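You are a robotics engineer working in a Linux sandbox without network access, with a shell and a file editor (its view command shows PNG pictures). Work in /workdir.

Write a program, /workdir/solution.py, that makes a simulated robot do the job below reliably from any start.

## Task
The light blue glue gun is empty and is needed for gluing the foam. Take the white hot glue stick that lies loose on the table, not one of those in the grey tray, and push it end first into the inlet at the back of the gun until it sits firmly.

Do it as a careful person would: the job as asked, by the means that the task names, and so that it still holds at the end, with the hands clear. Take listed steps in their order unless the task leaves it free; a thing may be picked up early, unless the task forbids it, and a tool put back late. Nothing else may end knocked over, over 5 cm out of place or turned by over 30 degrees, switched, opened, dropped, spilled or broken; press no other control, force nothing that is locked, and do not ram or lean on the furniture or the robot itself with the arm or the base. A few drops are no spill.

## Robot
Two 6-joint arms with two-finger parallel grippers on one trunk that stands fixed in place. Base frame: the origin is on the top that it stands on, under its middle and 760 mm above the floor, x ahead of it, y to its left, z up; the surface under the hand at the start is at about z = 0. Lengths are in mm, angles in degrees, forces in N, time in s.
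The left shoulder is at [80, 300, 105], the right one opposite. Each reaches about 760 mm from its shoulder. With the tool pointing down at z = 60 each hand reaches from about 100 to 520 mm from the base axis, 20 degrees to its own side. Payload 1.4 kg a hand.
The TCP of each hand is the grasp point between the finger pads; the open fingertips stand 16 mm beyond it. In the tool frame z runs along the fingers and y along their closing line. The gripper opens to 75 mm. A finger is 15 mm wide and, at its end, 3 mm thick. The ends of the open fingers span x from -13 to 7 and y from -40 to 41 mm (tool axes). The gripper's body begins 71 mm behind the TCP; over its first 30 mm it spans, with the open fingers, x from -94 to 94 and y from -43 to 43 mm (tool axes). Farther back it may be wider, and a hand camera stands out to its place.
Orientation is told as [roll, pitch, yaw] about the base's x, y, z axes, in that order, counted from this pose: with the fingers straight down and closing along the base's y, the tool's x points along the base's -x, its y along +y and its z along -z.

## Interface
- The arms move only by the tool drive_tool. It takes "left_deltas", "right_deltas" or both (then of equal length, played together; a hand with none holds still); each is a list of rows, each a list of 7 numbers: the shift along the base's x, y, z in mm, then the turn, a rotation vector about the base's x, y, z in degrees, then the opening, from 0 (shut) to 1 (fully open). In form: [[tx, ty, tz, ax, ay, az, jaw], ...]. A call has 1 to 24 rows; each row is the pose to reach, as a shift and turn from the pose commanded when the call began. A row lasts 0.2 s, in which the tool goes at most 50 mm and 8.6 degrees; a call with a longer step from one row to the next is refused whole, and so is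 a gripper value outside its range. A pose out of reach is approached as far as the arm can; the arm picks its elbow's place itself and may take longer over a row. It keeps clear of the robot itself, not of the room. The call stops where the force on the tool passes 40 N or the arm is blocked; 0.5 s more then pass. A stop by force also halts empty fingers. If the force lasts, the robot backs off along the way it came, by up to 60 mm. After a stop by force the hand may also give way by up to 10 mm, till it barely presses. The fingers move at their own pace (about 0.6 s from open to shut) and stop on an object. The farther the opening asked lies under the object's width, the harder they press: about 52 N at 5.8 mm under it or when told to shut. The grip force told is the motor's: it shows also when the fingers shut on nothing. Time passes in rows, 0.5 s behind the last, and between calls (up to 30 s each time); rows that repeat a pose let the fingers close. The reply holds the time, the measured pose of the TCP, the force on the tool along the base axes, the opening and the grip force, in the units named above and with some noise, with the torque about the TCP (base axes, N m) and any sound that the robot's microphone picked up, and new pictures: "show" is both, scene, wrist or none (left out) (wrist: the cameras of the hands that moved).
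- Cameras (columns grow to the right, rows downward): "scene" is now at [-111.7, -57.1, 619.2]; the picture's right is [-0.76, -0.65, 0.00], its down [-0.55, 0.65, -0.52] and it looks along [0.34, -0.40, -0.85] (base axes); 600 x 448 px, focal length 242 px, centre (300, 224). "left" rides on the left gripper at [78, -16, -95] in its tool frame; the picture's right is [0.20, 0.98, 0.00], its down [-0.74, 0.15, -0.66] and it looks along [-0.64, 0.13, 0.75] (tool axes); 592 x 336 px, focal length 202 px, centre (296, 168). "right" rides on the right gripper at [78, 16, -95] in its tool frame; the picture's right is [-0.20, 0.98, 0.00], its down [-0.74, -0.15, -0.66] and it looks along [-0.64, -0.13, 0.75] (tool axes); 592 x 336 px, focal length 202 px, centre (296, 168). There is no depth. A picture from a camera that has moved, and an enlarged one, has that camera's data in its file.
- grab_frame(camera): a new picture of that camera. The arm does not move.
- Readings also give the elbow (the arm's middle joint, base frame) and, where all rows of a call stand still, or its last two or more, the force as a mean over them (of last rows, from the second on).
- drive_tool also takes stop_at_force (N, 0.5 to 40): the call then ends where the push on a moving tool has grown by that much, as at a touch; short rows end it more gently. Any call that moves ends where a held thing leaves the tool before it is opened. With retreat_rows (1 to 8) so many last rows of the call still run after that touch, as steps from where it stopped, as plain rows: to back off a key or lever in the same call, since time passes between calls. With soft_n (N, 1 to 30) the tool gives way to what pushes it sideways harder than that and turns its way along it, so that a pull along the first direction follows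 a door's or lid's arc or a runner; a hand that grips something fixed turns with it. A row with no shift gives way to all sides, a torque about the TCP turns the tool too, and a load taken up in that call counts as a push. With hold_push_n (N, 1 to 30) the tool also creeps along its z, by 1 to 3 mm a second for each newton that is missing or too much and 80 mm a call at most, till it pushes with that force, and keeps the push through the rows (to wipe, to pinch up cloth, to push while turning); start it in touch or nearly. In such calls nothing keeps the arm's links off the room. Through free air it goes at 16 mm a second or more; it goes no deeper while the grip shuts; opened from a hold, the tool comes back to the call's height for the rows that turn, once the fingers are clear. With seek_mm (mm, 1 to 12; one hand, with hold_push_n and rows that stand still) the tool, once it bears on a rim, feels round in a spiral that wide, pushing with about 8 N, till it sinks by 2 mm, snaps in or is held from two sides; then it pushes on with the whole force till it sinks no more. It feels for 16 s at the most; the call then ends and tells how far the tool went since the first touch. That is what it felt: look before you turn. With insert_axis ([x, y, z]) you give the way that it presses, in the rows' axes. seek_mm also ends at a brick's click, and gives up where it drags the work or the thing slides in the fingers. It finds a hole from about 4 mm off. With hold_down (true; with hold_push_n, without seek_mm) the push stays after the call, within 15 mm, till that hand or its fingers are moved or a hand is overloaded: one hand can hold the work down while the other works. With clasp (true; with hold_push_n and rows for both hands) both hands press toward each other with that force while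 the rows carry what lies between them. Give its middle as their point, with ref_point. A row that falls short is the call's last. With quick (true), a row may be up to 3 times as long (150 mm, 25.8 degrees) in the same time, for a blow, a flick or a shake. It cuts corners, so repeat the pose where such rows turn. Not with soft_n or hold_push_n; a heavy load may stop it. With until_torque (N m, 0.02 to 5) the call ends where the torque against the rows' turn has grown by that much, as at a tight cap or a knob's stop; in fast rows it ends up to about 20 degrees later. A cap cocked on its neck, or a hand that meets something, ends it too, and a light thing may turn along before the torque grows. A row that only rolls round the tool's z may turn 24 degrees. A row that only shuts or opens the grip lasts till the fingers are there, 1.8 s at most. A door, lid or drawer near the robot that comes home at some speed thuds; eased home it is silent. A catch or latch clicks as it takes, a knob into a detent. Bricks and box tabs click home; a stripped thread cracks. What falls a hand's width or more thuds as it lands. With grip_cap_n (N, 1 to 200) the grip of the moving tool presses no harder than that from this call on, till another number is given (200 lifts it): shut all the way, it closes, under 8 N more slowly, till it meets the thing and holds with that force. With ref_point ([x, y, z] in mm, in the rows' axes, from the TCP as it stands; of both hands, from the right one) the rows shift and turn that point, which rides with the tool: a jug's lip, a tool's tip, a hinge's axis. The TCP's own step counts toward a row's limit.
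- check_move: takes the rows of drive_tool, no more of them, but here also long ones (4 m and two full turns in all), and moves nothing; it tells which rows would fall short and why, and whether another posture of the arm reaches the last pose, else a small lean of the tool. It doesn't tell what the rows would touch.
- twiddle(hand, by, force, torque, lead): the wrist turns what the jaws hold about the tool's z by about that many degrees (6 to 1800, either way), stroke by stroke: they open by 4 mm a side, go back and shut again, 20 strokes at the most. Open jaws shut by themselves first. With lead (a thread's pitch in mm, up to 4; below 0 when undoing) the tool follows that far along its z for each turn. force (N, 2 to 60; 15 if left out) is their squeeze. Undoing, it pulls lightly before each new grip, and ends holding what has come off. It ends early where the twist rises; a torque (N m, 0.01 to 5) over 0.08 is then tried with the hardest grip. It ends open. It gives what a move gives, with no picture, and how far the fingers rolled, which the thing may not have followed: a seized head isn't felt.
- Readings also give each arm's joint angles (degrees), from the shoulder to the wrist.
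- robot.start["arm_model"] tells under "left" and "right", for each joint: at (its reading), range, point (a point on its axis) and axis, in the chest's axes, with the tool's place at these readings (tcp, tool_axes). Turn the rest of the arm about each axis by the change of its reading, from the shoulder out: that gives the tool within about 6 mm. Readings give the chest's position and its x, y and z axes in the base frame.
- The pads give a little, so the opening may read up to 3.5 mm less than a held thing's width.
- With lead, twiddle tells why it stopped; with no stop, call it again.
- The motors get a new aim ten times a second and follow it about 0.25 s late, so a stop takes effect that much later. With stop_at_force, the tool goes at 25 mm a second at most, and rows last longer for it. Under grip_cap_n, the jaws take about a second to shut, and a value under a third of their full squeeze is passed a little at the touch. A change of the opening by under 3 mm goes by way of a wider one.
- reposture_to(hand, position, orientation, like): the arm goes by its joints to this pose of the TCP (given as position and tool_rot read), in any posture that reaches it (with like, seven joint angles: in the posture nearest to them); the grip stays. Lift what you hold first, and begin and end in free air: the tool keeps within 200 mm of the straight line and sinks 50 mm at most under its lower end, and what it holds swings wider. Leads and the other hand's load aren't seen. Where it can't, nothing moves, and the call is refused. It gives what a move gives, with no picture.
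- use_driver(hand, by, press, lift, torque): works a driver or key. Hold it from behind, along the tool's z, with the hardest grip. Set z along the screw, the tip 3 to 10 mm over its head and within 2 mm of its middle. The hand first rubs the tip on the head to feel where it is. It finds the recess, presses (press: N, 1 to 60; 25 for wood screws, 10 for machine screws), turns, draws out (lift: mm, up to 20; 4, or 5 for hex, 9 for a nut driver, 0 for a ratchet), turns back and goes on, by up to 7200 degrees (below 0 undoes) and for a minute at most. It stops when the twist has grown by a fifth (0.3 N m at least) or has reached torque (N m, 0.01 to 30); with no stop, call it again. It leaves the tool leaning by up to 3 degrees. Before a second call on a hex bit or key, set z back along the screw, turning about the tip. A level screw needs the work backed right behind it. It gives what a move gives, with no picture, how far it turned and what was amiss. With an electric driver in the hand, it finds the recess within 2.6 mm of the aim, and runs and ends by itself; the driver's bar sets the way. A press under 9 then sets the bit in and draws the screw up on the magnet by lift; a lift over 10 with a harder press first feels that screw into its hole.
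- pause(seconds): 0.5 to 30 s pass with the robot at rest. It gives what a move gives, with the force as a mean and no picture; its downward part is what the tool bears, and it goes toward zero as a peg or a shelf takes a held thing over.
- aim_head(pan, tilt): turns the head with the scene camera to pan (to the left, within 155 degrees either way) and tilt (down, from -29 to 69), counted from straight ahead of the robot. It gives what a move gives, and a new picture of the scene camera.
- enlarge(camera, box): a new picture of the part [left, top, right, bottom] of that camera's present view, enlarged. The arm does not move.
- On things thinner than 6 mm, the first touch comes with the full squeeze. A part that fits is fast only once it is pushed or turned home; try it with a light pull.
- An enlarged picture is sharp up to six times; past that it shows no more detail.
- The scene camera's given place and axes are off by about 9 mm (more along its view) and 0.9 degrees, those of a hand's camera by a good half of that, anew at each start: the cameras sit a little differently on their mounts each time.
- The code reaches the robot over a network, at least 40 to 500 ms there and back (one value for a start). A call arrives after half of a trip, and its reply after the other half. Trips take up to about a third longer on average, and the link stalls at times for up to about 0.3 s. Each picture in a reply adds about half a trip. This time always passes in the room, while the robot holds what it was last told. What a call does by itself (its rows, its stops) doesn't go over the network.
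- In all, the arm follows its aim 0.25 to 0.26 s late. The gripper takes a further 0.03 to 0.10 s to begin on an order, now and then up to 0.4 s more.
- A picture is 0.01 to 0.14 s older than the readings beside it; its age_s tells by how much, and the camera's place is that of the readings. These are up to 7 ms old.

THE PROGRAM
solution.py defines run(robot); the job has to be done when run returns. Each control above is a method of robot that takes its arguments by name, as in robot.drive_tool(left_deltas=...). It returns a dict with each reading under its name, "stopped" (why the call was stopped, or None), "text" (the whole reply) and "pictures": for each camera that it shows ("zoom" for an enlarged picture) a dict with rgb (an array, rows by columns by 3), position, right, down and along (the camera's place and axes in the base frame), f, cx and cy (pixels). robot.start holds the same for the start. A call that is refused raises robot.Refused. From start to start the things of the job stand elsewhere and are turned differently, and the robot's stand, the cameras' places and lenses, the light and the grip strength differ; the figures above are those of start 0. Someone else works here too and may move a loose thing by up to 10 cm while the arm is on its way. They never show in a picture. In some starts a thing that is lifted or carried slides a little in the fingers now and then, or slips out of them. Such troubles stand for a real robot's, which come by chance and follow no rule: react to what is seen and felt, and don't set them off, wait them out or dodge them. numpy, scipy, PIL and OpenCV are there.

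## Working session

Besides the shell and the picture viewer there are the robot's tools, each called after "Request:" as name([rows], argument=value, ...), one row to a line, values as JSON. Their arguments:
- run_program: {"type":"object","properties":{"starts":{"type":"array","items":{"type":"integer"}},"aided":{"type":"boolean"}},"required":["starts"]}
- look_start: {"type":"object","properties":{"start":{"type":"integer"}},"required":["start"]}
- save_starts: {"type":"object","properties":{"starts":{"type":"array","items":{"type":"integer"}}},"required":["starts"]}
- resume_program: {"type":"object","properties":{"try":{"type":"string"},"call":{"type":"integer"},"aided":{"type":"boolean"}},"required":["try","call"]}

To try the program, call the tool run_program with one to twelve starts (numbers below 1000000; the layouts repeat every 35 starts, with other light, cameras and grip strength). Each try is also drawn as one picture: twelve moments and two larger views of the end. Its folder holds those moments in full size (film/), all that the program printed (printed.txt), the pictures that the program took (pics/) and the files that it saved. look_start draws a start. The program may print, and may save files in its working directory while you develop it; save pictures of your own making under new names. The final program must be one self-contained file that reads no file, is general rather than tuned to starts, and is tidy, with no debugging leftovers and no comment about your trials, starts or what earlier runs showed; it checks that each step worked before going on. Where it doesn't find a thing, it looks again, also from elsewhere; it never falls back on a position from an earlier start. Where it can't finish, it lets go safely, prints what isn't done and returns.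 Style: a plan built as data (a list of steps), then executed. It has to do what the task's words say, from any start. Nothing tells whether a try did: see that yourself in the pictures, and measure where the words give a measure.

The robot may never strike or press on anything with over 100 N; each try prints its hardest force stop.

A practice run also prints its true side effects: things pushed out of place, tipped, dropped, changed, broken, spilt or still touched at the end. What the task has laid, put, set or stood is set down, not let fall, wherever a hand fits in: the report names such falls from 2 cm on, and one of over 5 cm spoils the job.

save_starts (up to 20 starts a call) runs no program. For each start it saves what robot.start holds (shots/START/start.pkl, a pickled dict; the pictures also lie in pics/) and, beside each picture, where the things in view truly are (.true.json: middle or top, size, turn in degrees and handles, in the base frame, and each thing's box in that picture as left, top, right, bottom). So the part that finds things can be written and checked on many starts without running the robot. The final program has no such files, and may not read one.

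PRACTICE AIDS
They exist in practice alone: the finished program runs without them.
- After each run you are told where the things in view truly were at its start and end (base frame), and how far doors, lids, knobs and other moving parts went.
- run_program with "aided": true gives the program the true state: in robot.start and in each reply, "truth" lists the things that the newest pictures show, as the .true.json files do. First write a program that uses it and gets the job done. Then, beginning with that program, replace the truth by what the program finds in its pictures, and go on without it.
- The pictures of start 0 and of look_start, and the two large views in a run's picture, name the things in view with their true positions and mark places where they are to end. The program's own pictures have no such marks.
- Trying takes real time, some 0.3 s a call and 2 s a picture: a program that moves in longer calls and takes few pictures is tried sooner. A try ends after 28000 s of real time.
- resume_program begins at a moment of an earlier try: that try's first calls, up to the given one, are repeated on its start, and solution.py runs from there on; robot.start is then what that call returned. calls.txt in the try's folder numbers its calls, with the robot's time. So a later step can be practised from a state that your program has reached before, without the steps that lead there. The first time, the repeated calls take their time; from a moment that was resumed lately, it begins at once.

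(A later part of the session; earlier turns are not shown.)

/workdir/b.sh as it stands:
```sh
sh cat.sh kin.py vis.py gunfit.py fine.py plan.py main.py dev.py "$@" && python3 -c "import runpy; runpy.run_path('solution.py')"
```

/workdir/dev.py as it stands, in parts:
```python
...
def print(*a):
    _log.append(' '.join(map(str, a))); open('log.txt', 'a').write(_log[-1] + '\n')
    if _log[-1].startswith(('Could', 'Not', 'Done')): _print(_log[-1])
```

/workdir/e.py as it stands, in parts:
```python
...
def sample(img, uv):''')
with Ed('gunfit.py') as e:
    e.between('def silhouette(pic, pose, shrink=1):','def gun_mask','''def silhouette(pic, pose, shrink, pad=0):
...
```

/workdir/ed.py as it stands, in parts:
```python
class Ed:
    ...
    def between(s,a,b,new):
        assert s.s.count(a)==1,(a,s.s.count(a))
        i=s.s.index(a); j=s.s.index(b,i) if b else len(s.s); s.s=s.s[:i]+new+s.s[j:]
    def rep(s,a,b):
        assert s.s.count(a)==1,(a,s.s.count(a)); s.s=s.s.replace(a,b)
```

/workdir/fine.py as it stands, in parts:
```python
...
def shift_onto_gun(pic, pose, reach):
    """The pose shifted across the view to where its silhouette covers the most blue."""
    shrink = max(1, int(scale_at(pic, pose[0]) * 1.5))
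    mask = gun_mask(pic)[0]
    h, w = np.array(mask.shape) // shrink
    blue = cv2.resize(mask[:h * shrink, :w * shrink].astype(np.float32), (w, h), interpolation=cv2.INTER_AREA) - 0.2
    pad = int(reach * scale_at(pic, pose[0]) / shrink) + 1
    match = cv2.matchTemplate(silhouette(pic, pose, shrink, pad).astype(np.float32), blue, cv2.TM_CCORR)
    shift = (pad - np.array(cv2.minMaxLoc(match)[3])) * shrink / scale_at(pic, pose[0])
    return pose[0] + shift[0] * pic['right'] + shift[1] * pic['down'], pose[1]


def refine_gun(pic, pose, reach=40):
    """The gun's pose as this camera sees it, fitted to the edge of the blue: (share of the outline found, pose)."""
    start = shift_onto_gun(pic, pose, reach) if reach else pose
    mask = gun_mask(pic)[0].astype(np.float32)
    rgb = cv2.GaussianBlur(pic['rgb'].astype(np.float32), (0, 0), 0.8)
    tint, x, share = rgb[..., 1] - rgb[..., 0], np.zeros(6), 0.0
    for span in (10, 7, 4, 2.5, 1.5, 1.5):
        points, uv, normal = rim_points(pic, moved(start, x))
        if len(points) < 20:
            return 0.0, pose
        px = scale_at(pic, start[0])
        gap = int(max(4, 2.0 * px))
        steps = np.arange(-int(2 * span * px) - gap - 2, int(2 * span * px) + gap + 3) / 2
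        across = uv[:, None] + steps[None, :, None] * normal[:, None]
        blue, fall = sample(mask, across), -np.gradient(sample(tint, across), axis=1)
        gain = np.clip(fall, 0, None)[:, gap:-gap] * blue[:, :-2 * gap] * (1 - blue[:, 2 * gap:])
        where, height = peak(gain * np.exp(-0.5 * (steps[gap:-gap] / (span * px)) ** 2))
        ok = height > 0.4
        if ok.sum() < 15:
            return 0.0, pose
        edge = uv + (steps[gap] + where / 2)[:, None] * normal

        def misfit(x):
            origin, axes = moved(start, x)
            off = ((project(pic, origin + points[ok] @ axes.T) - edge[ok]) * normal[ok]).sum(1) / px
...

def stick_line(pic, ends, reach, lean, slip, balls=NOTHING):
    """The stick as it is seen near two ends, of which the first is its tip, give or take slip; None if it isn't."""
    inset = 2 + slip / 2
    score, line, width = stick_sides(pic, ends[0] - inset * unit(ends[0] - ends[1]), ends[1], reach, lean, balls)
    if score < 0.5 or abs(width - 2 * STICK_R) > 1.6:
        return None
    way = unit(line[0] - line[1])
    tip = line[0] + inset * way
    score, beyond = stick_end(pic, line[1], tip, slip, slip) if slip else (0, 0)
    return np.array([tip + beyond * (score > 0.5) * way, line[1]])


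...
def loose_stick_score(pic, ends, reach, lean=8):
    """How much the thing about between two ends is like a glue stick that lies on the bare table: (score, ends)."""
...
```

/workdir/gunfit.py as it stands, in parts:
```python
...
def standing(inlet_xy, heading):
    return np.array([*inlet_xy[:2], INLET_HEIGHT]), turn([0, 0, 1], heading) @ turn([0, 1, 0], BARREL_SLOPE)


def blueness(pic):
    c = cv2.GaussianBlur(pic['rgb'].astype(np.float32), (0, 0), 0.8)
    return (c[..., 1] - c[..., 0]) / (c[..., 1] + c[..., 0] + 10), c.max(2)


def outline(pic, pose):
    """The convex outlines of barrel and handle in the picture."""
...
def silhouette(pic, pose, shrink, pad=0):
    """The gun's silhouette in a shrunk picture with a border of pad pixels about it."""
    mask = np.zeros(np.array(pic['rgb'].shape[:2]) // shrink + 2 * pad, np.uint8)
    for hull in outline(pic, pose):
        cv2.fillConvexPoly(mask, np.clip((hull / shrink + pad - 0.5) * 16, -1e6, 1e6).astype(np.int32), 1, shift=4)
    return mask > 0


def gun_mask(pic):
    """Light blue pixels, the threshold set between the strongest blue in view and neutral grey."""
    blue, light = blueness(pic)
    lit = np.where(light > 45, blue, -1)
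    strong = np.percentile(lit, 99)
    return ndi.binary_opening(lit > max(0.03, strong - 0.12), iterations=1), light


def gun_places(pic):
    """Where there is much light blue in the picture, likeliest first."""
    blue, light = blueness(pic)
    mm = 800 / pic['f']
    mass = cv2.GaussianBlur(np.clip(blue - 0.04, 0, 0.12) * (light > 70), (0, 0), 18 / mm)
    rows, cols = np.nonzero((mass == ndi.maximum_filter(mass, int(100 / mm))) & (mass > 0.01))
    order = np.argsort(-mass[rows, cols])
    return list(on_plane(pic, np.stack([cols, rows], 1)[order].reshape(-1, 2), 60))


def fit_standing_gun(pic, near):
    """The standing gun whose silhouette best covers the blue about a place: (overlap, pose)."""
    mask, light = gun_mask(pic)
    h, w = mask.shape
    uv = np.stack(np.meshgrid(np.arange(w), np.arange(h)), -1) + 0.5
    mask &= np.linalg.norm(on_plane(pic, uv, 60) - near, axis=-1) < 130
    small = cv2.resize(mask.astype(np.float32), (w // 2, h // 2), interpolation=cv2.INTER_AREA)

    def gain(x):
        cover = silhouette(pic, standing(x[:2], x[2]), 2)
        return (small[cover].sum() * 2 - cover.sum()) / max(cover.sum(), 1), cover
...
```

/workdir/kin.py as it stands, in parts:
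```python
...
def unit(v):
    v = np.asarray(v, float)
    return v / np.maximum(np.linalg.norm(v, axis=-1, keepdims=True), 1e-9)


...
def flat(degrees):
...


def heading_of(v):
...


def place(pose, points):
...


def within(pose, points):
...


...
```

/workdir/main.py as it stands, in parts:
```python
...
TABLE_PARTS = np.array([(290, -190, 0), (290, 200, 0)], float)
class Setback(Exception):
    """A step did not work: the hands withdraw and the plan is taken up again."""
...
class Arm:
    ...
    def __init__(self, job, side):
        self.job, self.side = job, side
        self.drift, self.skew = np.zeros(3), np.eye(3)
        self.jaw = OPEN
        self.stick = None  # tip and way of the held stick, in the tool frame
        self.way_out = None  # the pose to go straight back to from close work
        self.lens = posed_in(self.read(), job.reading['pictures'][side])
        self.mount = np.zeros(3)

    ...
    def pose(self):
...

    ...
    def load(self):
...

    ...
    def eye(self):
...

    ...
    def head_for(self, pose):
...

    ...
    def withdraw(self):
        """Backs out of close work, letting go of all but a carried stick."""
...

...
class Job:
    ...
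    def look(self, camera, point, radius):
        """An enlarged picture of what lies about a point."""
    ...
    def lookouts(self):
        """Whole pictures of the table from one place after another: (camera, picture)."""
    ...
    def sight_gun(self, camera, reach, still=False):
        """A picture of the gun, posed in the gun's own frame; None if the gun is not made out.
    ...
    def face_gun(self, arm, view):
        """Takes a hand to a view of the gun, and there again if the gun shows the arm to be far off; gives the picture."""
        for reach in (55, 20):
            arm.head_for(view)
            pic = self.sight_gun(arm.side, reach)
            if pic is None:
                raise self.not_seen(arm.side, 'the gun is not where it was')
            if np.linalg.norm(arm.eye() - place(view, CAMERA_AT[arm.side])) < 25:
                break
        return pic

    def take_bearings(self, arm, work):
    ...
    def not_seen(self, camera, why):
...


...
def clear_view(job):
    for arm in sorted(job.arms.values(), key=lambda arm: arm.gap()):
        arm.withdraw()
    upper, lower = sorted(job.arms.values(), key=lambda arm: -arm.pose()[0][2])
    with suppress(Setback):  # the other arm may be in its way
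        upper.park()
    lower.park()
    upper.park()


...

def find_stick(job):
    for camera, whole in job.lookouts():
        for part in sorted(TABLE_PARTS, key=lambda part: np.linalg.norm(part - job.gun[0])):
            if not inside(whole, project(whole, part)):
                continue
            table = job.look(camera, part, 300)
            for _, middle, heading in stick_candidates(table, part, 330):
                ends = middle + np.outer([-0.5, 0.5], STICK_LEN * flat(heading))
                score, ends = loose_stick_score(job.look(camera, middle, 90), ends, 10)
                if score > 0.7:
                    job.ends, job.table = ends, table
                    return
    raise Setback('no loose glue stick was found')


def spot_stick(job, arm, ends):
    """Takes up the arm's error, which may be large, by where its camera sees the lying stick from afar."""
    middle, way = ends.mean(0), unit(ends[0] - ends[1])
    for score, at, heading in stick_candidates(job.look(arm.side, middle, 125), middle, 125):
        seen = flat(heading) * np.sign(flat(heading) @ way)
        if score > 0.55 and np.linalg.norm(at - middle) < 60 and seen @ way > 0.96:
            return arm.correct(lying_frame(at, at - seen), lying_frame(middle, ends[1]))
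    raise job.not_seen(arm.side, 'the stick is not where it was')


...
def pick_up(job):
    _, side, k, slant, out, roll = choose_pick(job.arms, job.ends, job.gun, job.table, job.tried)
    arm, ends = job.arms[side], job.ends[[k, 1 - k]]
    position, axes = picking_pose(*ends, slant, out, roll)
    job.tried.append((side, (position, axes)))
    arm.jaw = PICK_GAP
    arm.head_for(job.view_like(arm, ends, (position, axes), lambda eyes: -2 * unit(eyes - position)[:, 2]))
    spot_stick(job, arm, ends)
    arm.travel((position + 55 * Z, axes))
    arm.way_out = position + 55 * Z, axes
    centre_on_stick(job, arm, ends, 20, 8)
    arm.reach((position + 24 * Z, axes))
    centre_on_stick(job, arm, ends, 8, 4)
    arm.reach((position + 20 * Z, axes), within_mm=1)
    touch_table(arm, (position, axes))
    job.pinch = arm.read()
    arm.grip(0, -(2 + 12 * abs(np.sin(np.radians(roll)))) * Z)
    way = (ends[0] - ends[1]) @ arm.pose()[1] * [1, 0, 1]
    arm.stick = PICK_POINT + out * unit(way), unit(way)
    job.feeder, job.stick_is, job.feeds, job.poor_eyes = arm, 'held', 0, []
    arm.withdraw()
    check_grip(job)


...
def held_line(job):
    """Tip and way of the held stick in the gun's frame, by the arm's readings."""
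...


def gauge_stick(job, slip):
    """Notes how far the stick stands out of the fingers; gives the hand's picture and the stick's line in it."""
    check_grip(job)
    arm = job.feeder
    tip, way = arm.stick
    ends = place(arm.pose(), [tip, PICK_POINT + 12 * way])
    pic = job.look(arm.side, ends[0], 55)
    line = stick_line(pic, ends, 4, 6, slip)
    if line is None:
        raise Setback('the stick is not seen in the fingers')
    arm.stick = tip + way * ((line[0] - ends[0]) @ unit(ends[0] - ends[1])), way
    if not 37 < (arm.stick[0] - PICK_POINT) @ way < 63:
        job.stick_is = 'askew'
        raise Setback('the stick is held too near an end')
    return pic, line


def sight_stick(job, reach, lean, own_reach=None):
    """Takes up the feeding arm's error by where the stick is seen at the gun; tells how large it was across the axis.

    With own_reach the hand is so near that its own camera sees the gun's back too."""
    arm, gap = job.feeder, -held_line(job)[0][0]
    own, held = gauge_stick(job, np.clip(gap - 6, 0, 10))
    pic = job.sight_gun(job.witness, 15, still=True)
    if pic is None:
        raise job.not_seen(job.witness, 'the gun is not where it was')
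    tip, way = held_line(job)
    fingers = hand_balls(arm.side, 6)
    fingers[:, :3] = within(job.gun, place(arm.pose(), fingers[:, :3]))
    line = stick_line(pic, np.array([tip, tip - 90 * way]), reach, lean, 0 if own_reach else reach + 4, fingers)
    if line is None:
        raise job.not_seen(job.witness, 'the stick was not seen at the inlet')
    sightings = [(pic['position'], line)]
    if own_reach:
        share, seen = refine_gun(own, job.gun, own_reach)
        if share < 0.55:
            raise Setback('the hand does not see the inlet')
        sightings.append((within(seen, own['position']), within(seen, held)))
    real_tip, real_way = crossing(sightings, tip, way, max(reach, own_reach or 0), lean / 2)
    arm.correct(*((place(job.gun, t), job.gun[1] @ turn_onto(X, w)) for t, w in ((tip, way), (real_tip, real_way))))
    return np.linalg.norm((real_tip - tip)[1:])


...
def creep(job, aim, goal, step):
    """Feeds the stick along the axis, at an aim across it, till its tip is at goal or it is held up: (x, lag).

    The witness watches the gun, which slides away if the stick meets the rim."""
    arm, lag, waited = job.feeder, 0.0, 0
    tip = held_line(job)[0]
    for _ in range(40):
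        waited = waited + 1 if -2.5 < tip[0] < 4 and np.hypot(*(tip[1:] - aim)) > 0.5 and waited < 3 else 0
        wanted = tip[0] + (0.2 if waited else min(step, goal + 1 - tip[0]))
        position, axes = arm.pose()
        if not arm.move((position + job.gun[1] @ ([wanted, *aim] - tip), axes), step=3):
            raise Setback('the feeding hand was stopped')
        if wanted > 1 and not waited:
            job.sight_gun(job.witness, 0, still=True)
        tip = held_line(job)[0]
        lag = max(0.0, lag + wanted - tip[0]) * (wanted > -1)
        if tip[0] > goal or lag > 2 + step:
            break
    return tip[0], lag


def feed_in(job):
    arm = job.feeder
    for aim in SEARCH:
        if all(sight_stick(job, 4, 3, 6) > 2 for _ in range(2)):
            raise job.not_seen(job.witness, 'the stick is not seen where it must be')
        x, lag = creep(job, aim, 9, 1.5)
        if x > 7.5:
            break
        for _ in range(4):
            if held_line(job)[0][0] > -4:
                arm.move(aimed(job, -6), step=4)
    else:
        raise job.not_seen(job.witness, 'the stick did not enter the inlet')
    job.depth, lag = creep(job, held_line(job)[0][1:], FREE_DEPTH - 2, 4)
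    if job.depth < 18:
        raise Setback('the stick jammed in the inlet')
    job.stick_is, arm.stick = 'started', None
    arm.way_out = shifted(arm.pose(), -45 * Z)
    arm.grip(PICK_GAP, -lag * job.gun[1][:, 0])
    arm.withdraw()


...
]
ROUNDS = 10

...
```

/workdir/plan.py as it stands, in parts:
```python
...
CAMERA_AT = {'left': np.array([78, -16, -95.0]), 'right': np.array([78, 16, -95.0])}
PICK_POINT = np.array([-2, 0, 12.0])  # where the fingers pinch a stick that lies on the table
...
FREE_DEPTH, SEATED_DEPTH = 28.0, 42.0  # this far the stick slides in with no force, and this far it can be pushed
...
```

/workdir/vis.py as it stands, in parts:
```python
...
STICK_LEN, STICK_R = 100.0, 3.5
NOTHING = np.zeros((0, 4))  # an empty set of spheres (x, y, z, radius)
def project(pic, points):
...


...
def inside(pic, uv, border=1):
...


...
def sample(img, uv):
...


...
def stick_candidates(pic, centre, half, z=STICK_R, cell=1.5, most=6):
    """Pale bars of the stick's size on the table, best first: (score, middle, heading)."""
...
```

```bash
cd /workdir && python3 - <<'E'
import pickle
L=pickle.load(open('my/layouts.pkl','rb')); print(L[0])
E
cat > tg.py <<'E'
import pickle,sys
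from plan import *
from multiprocessing import Pool
L=pickle.load(open('my/layouts.pkl','rb'))
def one(n):
    d=pickle.load(open(f'data/{n}.pkl','rb')); l=L[n%35]
    true=standing(l['ring'],l['yaw'])
    pl=gun_places(d['scene'])
    k=int(np.argmin([np.linalg.norm((p-true[0])[:2]) for p in pl]))
    pic=d['gun']
    s,gun=fit_standing_gun(pic,pl[k]); sh,seen=refine_gun(pic,gun,12)
    m=silhouette(pic,seen,1); burnt=(pic['rgb'][...,1:].min(2)>248)[m].mean()
    return f"{n} k{k} {s:.2f} {sh:.2f} b{burnt:.2f} e{np.linalg.norm((gun[0]-true[0])[:2]):.0f}/{(heading_of(seen[1][:,0])-l['yaw']+180)%360-180:.0f}"
if __name__=='__main__':
    with Pool(2) as p: r=p.map(one,range(35,70))
    for i in range(0,35,4): print(' | '.join(r[i:i+4]))
E
time python3 tg.py 2>&1 | tail -12
```

```text
{'ring': array([ 275.60052176, -207.68978559]), 'yaw': 68.0, 'stick': array([ 106., -120.,    4.]), 'sdir': 90.0}
35 k0 0.90 0.92 b0.06 e18/1 | 36 k1 0.89 0.94 b0.04 e3/0 | 37 k0 0.91 0.91 b0.07 e16/3 | 38 k0 0.89 0.91 b0.03 e11/1
39 k1 0.92 0.90 b0.00 e6/0 | 40 k1 0.91 0.93 b0.00 e12/1 | 41 k0 0.90 0.93 b0.14 e19/-1 | 42 k0 0.93 0.95 b0.01 e9/-0
43 k0 0.90 0.95 b0.08 e16/3 | 44 k1 0.91 0.90 b0.01 e10/-1 | 45 k0 0.94 0.93 b0.02 e14/1 | 46 k1 0.93 0.88 b0.00 e10/2
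47 k0 0.92 0.97 b0.00 e17/-0 | 48 k1 0.85 0.98 b0.00 e16/1 | 49 k0 0.90 0.91 b0.00 e14/-4 | 50 k0 0.91 0.93 b0.02 e19/-0
51 k1 0.90 0.90 b0.00 e17/-1 | 52 k1 0.92 0.93 b0.11 e11/0 | 53 k0 0.91 0.92 b0.00 e7/-0 | 54 k1 0.88 0.94 b0.26 e22/-1
55 k1 0.88 0.67 b0.39 e10/-1 | 56 k0 0.92 0.96 b0.00 e12/1 | 57 k1 0.85 0.74 b0.02 e17/-1 | 58 k1 0.93 0.90 b0.01 e13/-0
59 k0 0.91 0.89 b0.00 e15/1 | 60 k0 0.91 0.76 b0.03 e1/-0 | 61 k1 0.95 0.90 b0.02 e7/-0 | 62 k0 0.93 0.89 b0.00 e3/0
63 k0 0.93 0.93 b0.01 e9/-1 | 64 k0 0.94 0.92 b0.07 e4/0 | 65 k0 0.92 0.91 b0.00 e19/-1 | 66 k0 0.84 0.95 b0.00 e9/1
67 k0 0.90 0.92 b0.01 e11/-1 | 68 k1 0.87 0.87 b0.00 e8/1 | 69 k0 0.95 0.88 b0.04 e7/0
real	0m20.997s
user	0m35.139s
sys	0m1.015s
```

```bash
cd /workdir && cat ed.py && python3 - <<'E'
from ed import Ed
with Ed('gunfit.py') as e:
    e.between('def gun_mask(pic):','def gun_places(pic):','''def gun_masks(pic):
    """The light blue pixels; and these with the pixels next to them that the light has burnt to white."""
    blue, light = blueness(pic)
    lit = np.where(light > 45, blue, -1)
    mask = ndi.binary_opening(lit > max(0.03, np.percentile(lit, 99) - 0.12))
    return mask, ndi.binary_dilation(mask, iterations=35, mask=pic['rgb'][..., 1:].min(2) > 244)


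''')
    e.rep("mask, light = gun_mask(pic)","mask, light = gun_masks(pic)[1], blueness(pic)[1]")
with Ed('fine.py') as e:
    e.rep("    mask = gun_mask(pic)[0]\n","    mask = gun_masks(pic)[1]\n")
    e.rep("    mask = gun_mask(pic)[0].astype(np.float32)\n","    blue, body = (mask.astype(np.float32) for mask in gun_masks(pic))\n")
    e.rep("""        blue, fall = sample(mask, across), -np.gradient(sample(tint, across), axis=1)
        gain = np.clip(fall, 0, None)[:, gap:-gap] * blue[:, :-2 * gap] * (1 - blue[:, 2 * gap:])
""","""        fall = np.clip(-np.gradient(sample(tint, across), axis=1), 0, None)
        gain = fall[:, gap:-gap] * sample(body, across[:, :-2 * gap]) * (1 - sample(blue, across[:, 2 * gap:]))
""")
E
grep -n "gun_mask" *.py | grep -v "_v[0-9]" | cut -c1-100 | head; time python3 tg.py 2>&1 | tail -12
```

```text
class Ed:
    def __init__(s,f): s.f=f; s.s=open(f).read()
    def __enter__(s): return s
    def __exit__(s,t,*a):
        if t is None: open(s.f,'w').write(s.s)
    def between(s,a,b,new):
        assert s.s.count(a)==1,(a,s.s.count(a))
        i=s.s.index(a); j=s.s.index(b,i) if b else len(s.s); s.s=s.s[:i]+new+s.s[j:]
    def rep(s,a,b):
        assert s.s.count(a)==1,(a,s.s.count(a)); s.s=s.s.replace(a,b)
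e.py:16:    e.between('def silhouette(pic, pose, shrink=1):','def gun_mask','''def silhouette(pic, p
fine.py:42:    mask = gun_masks(pic)[1]
fine.py:54:    blue, body = (mask.astype(np.float32) for mask in gun_masks(pic))
gunfit.py:61:def gun_masks(pic):
gunfit.py:81:    mask, light = gun_masks(pic)[1], blueness(pic)[1]
solution.py:242:def gun_mask(pic):
solution.py:262:    mask, light = gun_mask(pic)
solution.py:341:    mask = gun_mask(pic)[0]
solution.py:353:    mask = gun_mask(pic)[0].astype(np.float32)
35 k0 0.92 0.92 b0.06 e18/1 | 36 k1 0.91 0.94 b0.04 e3/0 | 37 k0 0.92 0.91 b0.07 e16/3 | 38 k0 0.90 0.91 b0.03 e11/1
39 k1 0.92 0.90 b0.00 e6/0 | 40 k1 0.91 0.93 b0.00 e12/1 | 41 k0 0.93 0.93 b0.14 e19/-1 | 42 k0 0.93 0.95 b0.01 e9/-0
43 k0 0.92 0.95 b0.08 e16/3 | 44 k1 0.92 0.90 b0.01 e10/-1 | 45 k0 0.96 0.93 b0.02 e14/1 | 46 k1 0.93 0.88 b0.00 e10/2
47 k0 0.92 0.97 b0.00 e17/-0 | 48 k1 0.85 0.98 b0.00 e16/1 | 49 k0 0.90 0.91 b0.00 e14/-4 | 50 k0 0.92 0.93 b0.02 e19/-0
51 k1 0.90 0.90 b0.00 e17/-1 | 52 k1 0.94 0.93 b0.11 e11/0 | 53 k0 0.91 0.92 b0.00 e7/-0 | 54 k1 0.88 0.94 b0.26 e22/-1
55 k1 0.97 0.81 b0.38 e11/-1 | 56 k0 0.92 0.96 b0.00 e12/1 | 57 k1 0.85 0.74 b0.02 e17/-1 | 58 k1 0.93 0.90 b0.01 e13/-0
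59 k0 0.93 0.89 b0.00 e15/1 | 60 k0 0.94 0.77 b0.03 e1/-0 | 61 k1 0.96 0.90 b0.02 e7/-0 | 62 k0 0.93 0.89 b0.00 e3/0
63 k0 0.94 0.93 b0.01 e9/-1 | 64 k0 0.97 0.92 b0.07 e4/0 | 65 k0 0.92 0.91 b0.00 e19/-1 | 66 k0 0.84 0.95 b0.00 e9/1
67 k0 0.90 0.92 b0.01 e11/-1 | 68 k1 0.87 0.87 b0.00 e8/1 | 69 k0 0.96 0.88 b0.04 e7/0
real	0m24.278s
user	0m40.873s
sys	0m0.837s
```

```bash
cd /workdir && cat dv.py | head -30; cat > t.py <<'E'
from plan import *
import pickle, json
from PIL import Image
L=pickle.load(open('my/layouts.pkl','rb'))
def lp(run,name):
    j=json.load(open(f'runs/{run}/pics/{name}.json')); j=j.get('camera',j) if isinstance(j.get('camera'),dict) else j
    return {**{k:np.array(v,float) if isinstance(v,list) else v for k,v in j.items()},'rgb':np.array(Image.open(f'runs/{run}/pics/{name}.png').convert('RGB'))}
pics=[(55,lp('031_start55','008_zoom'))]+[(n,pickle.load(open(f'data/{n}.pkl','rb'))['gun']) for n in (55,57,60)]
out=[]
for n,pic in pics:
    l=L[n%35]; t=standing(l['ring'],l['yaw'])
    s,g=fit_standing_gun(pic,place(t,[40,0,-20])); sh,seen=refine_gun(pic,g,12); print(n,round(s,2),round(sh,2))
    im=pic['rgb'].copy(); a,b=gun_masks(pic); 
    for m,c in ((b,(255,160,0)),(a,(255,0,255))): im[m^ndi.binary_erosion(m)]=c
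    for h in outline(pic,seen): cv2.polylines(im,[((h-.5)*16).astype(np.int32)],True,(255,0,0),1,cv2.LINE_AA,4)
    out.append(cv2.resize(im,(600,448)))
cv2.imwrite('my/m.png',np.vstack([np.hstack(out[:2]),np.hstack(out[2:])])[...,::-1])
E
python3 t.py
```

```text
from fine import *
import json,pickle,time,glob
from PIL import Image
def load(f):
    j=json.load(open(f[:-4]+'.json')); p={k:(np.array(v) if isinstance(v,list) else v) for k,v in j.items()}; p['rgb']=np.array(Image.open(f).convert('RGB')); return p
def pt(u): return tuple(int(x) for x in np.clip((np.array(u)-.5)*16,-1e6,1e6))
def draw_gun(im,pic,pose,col=(255,0,0)):
    for h in outline(pic,pose): cv2.polylines(im,[np.clip((h-.5)*16,-1e6,1e6).astype(np.int32)],True,col,1,cv2.LINE_AA,4)
    a=np.radians(np.arange(0,360,15))
    for r in (4,7): cv2.polylines(im,[np.clip((project(pic,pose[0]+np.stack([0*a,r*np.cos(a),r*np.sin(a)],1)@pose[1].T)-.5)*16,-1e6,1e6).astype(np.int32)],True,(255,255,0),1,cv2.LINE_AA,4)
def draw_line(im,pic,a,b,col=(0,255,0),r=0):
    side=unit(np.cross(b-a,a-pic['position']))
    for k in((-1,1) if np.any(r) else (0,)):
        rr=np.broadcast_to(r,2)
        cv2.line(im,pt(project(pic,a+k*rr[0]*side)),pt(project(pic,b+k*rr[1]*side)),col,1,cv2.LINE_AA,4)
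def sheet(ims,cols,name='my/m.png',k=1):
    h=max(i.shape[0] for i in ims); w=max(i.shape[1] for i in ims); n=-(-len(ims)//cols)
    M=np.zeros((h*n,w*cols,3),np.uint8)
    for j,i in enumerate(ims): M[j//cols*h:j//cols*h+i.shape[0],j%cols*w:j%cols*w+i.shape[1]]=i
    if k!=1: M=cv2.resize(M,None,fx=k,fy=k,interpolation=cv2.INTER_AREA)
    cv2.imwrite(name,M[...,::-1])
def label(im,s): cv2.putText(im,s,(4,16),0,.5,(255,0,0),1,cv2.LINE_AA)
55 0.97 0.78
55 0.97 0.81
57 0.85 0.73
60 0.94 0.78
```

View /workdir/my/m.png

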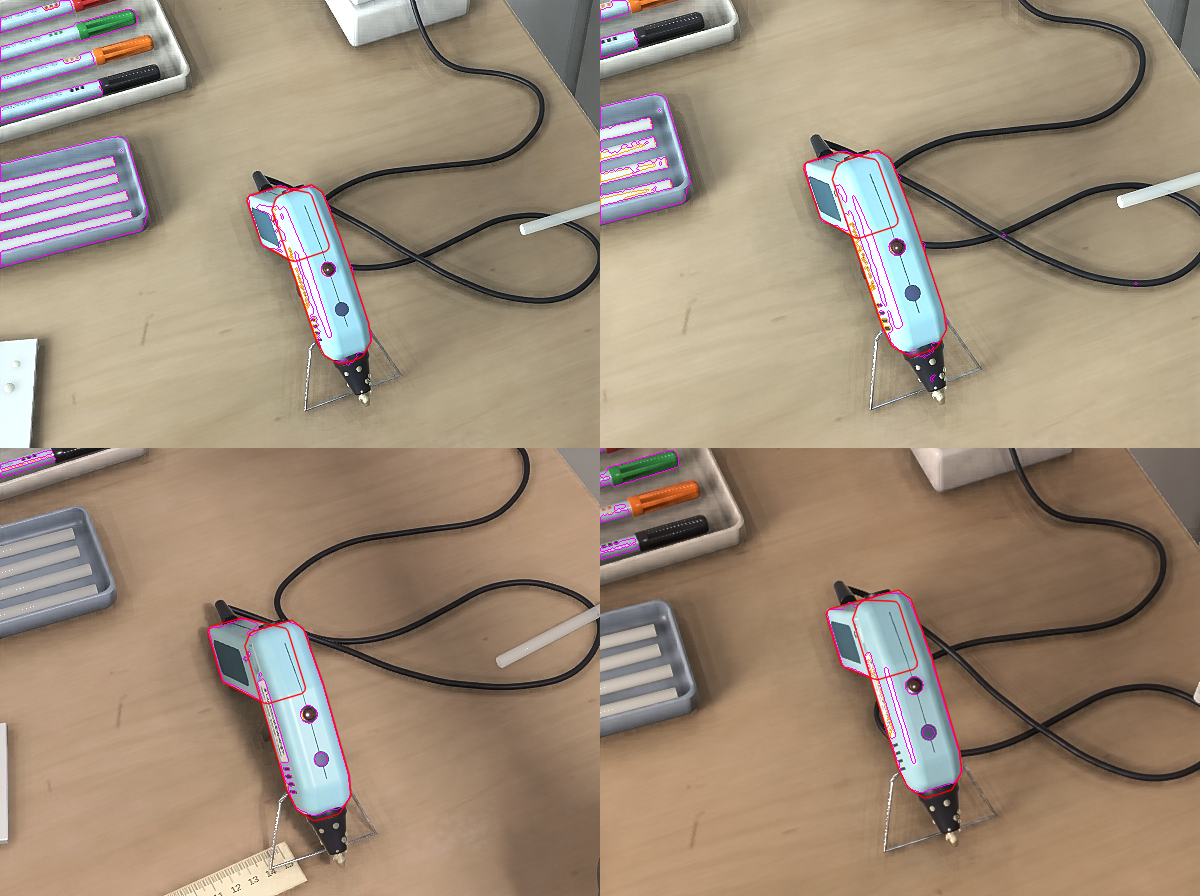

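```bash
cd /workdir && python3 - <<'E'
from ed import Ed
with Ed('fine.py') as e:
    e.rep("def stick_line(pic, ends, reach, lean, slip, balls=NOTHING):","def stick_line(pic, ends, reach, lean, slip, balls=NOTHING, sure=0.5):")
    e.rep("    if score < 0.5 or abs(width - 2 * STICK_R) > 1.6:","    if score < sure or abs(width - 2 * STICK_R) > 1.6:")
    e.rep("beyond * (score > 0.5) * way","beyond * (score > sure) * way")
with Ed('main.py') as e:
    e.rep("""        self.stick = None  # tip and way of the held stick, in the tool frame
""","""        self.stick = None  # tip and way of the held stick, in the tool frame
        self.sighting = None  # a line in the tool frame on which the hand's camera last saw that stick
""")
    e.between("def gauge_stick(job, slip):","def sight_stick(",'''def gauge_stick(job, slip):
    """Notes how the stick lies in the fingers, if the hand's camera shows that clearly; gives its picture."""
    check_grip(job)
    arm = job.feeder
    tip, way = arm.stick
    ends = place(arm.pose(), [tip, PICK_POINT + 12 * way])
    pic = job.look(arm.side, ends[0], 55)
    line = stick_line(pic, ends, 4, 6, slip, sure=0.72)
    if line is not None:
        arm.sighting = within(arm.pose(), line)
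        arm.stick = tip + way * ((arm.sighting[0] - tip) @ way), way
    if not 36 < (arm.stick[0] - PICK_POINT) @ way < 64:
        job.stick_is = 'askew'
        raise Setback('the stick is held too near an end')
    return pic


''')
    e.rep("    own, held = gauge_stick(job, np.clip(gap - 6, 0, 10))\n","    own = gauge_stick(job, np.clip(gap - 6, 0, 10))\n")
    e.rep("within(seen, own['position']), within(seen, held)))","within(seen, own['position']), within(seen, place(arm.pose(), arm.sighting))))")
    e.rep("""    arm.stick = PICK_POINT + out * unit(way), unit(way)
""","""    arm.stick, arm.sighting = (PICK_POINT + out * unit(way), unit(way)), PICK_POINT + np.outer([out, 12], unit(way))
""")
    e.rep("""    arm.withdraw()
    check_grip(job)


def check_grip""","""    arm.withdraw()
    gauge_stick(job, 14)


def check_grip""")
    e.rep("""        for reach in (55, 20):
            arm.head_for(view)
            pic = self.sight_gun(arm.side, reach)
            if pic is None:
                raise self.not_seen(arm.side, 'the gun is not where it was')
            if np.linalg.norm(arm.eye() - place(view, CAMERA_AT[arm.side])) < 25:
                break
        return pic
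""","""        self.poor_eyes.append(place(view, CAMERA_AT[arm.side]))  # till the view has proved good
        for reach in (55, 20):
            arm.head_for(view)
            pic = self.sight_gun(arm.side, reach)
            if pic is None:
                raise Setback('the gun is not where it was')
            if np.linalg.norm(arm.eye() - self.poor_eyes[-1]) < 25:
                break
        self.poor_eyes.pop()
        return pic
""")
    e.rep("""        if wanted > 1 and not waited:
            job.sight_gun(job.witness, 0, still=True)
""","""        if wanted > 1 and not waited and job.sight_gun(job.witness, 0, still=True) is None:
            raise job.not_seen(job.witness, 'the gun was lost from sight')
""")
    e.rep("""    job.depth, lag = creep(job, held_line(job)[0][1:], FREE_DEPTH - 2, 4)
    if job.depth < 18:
        raise Setback('the stick jammed in the inlet')
    job.stick_is, arm.stick = 'started', None
""","""    lag = creep(job, held_line(job)[0][1:], FREE_DEPTH - 2, 4)[1]
    job.sight_gun(arm.side, 8)
    job.depth, *aside = held_line(job)[0]
    if job.depth < 16 or np.hypot(*aside) > 9:
        raise Setback('the stick is not well inside the inlet')
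    job.stick_is, arm.stick = 'started', None
""")
    e.between("def find_stick(job):","def spot_stick(",'''def stick_places(job):
    """Things like a loose stick, as seen from one place after another: lists of (score, ends, picture of the table)."""
    for camera, whole in job.lookouts():
        for part in sorted(TABLE_PARTS, key=lambda part: np.linalg.norm(part - job.gun[0])):
            if inside(whole, project(whole, part)):
                table, found = job.look(camera, part, 300), []
                for _, middle, heading in stick_candidates(table, part, 330):
                    ends = middle + np.outer([-0.5, 0.5], STICK_LEN * flat(heading))
                    found.append((*loose_stick_score(job.look(camera, middle, 90), ends, 10), table))
                    if found[-1][0] > 0.9:
                        break
                yield found


def find_stick(job):
    """Takes the likeliest thing as soon as it is a clear case, and a fair one if all the views show no better."""
    best = (0.0,)
    for found in stick_places(job):
        best = max([best, *found], key=lambda each: each[0])
        if best[0] > 0.7:
            break
    if best[0] < 0.5:
        raise Setback('no loose glue stick was found')
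    _, job.ends, job.table = best


''')
    e.rep("ROUNDS = 10","ROUNDS = 12")
E
sh b.sh && echo ok
```

```text
ok
```

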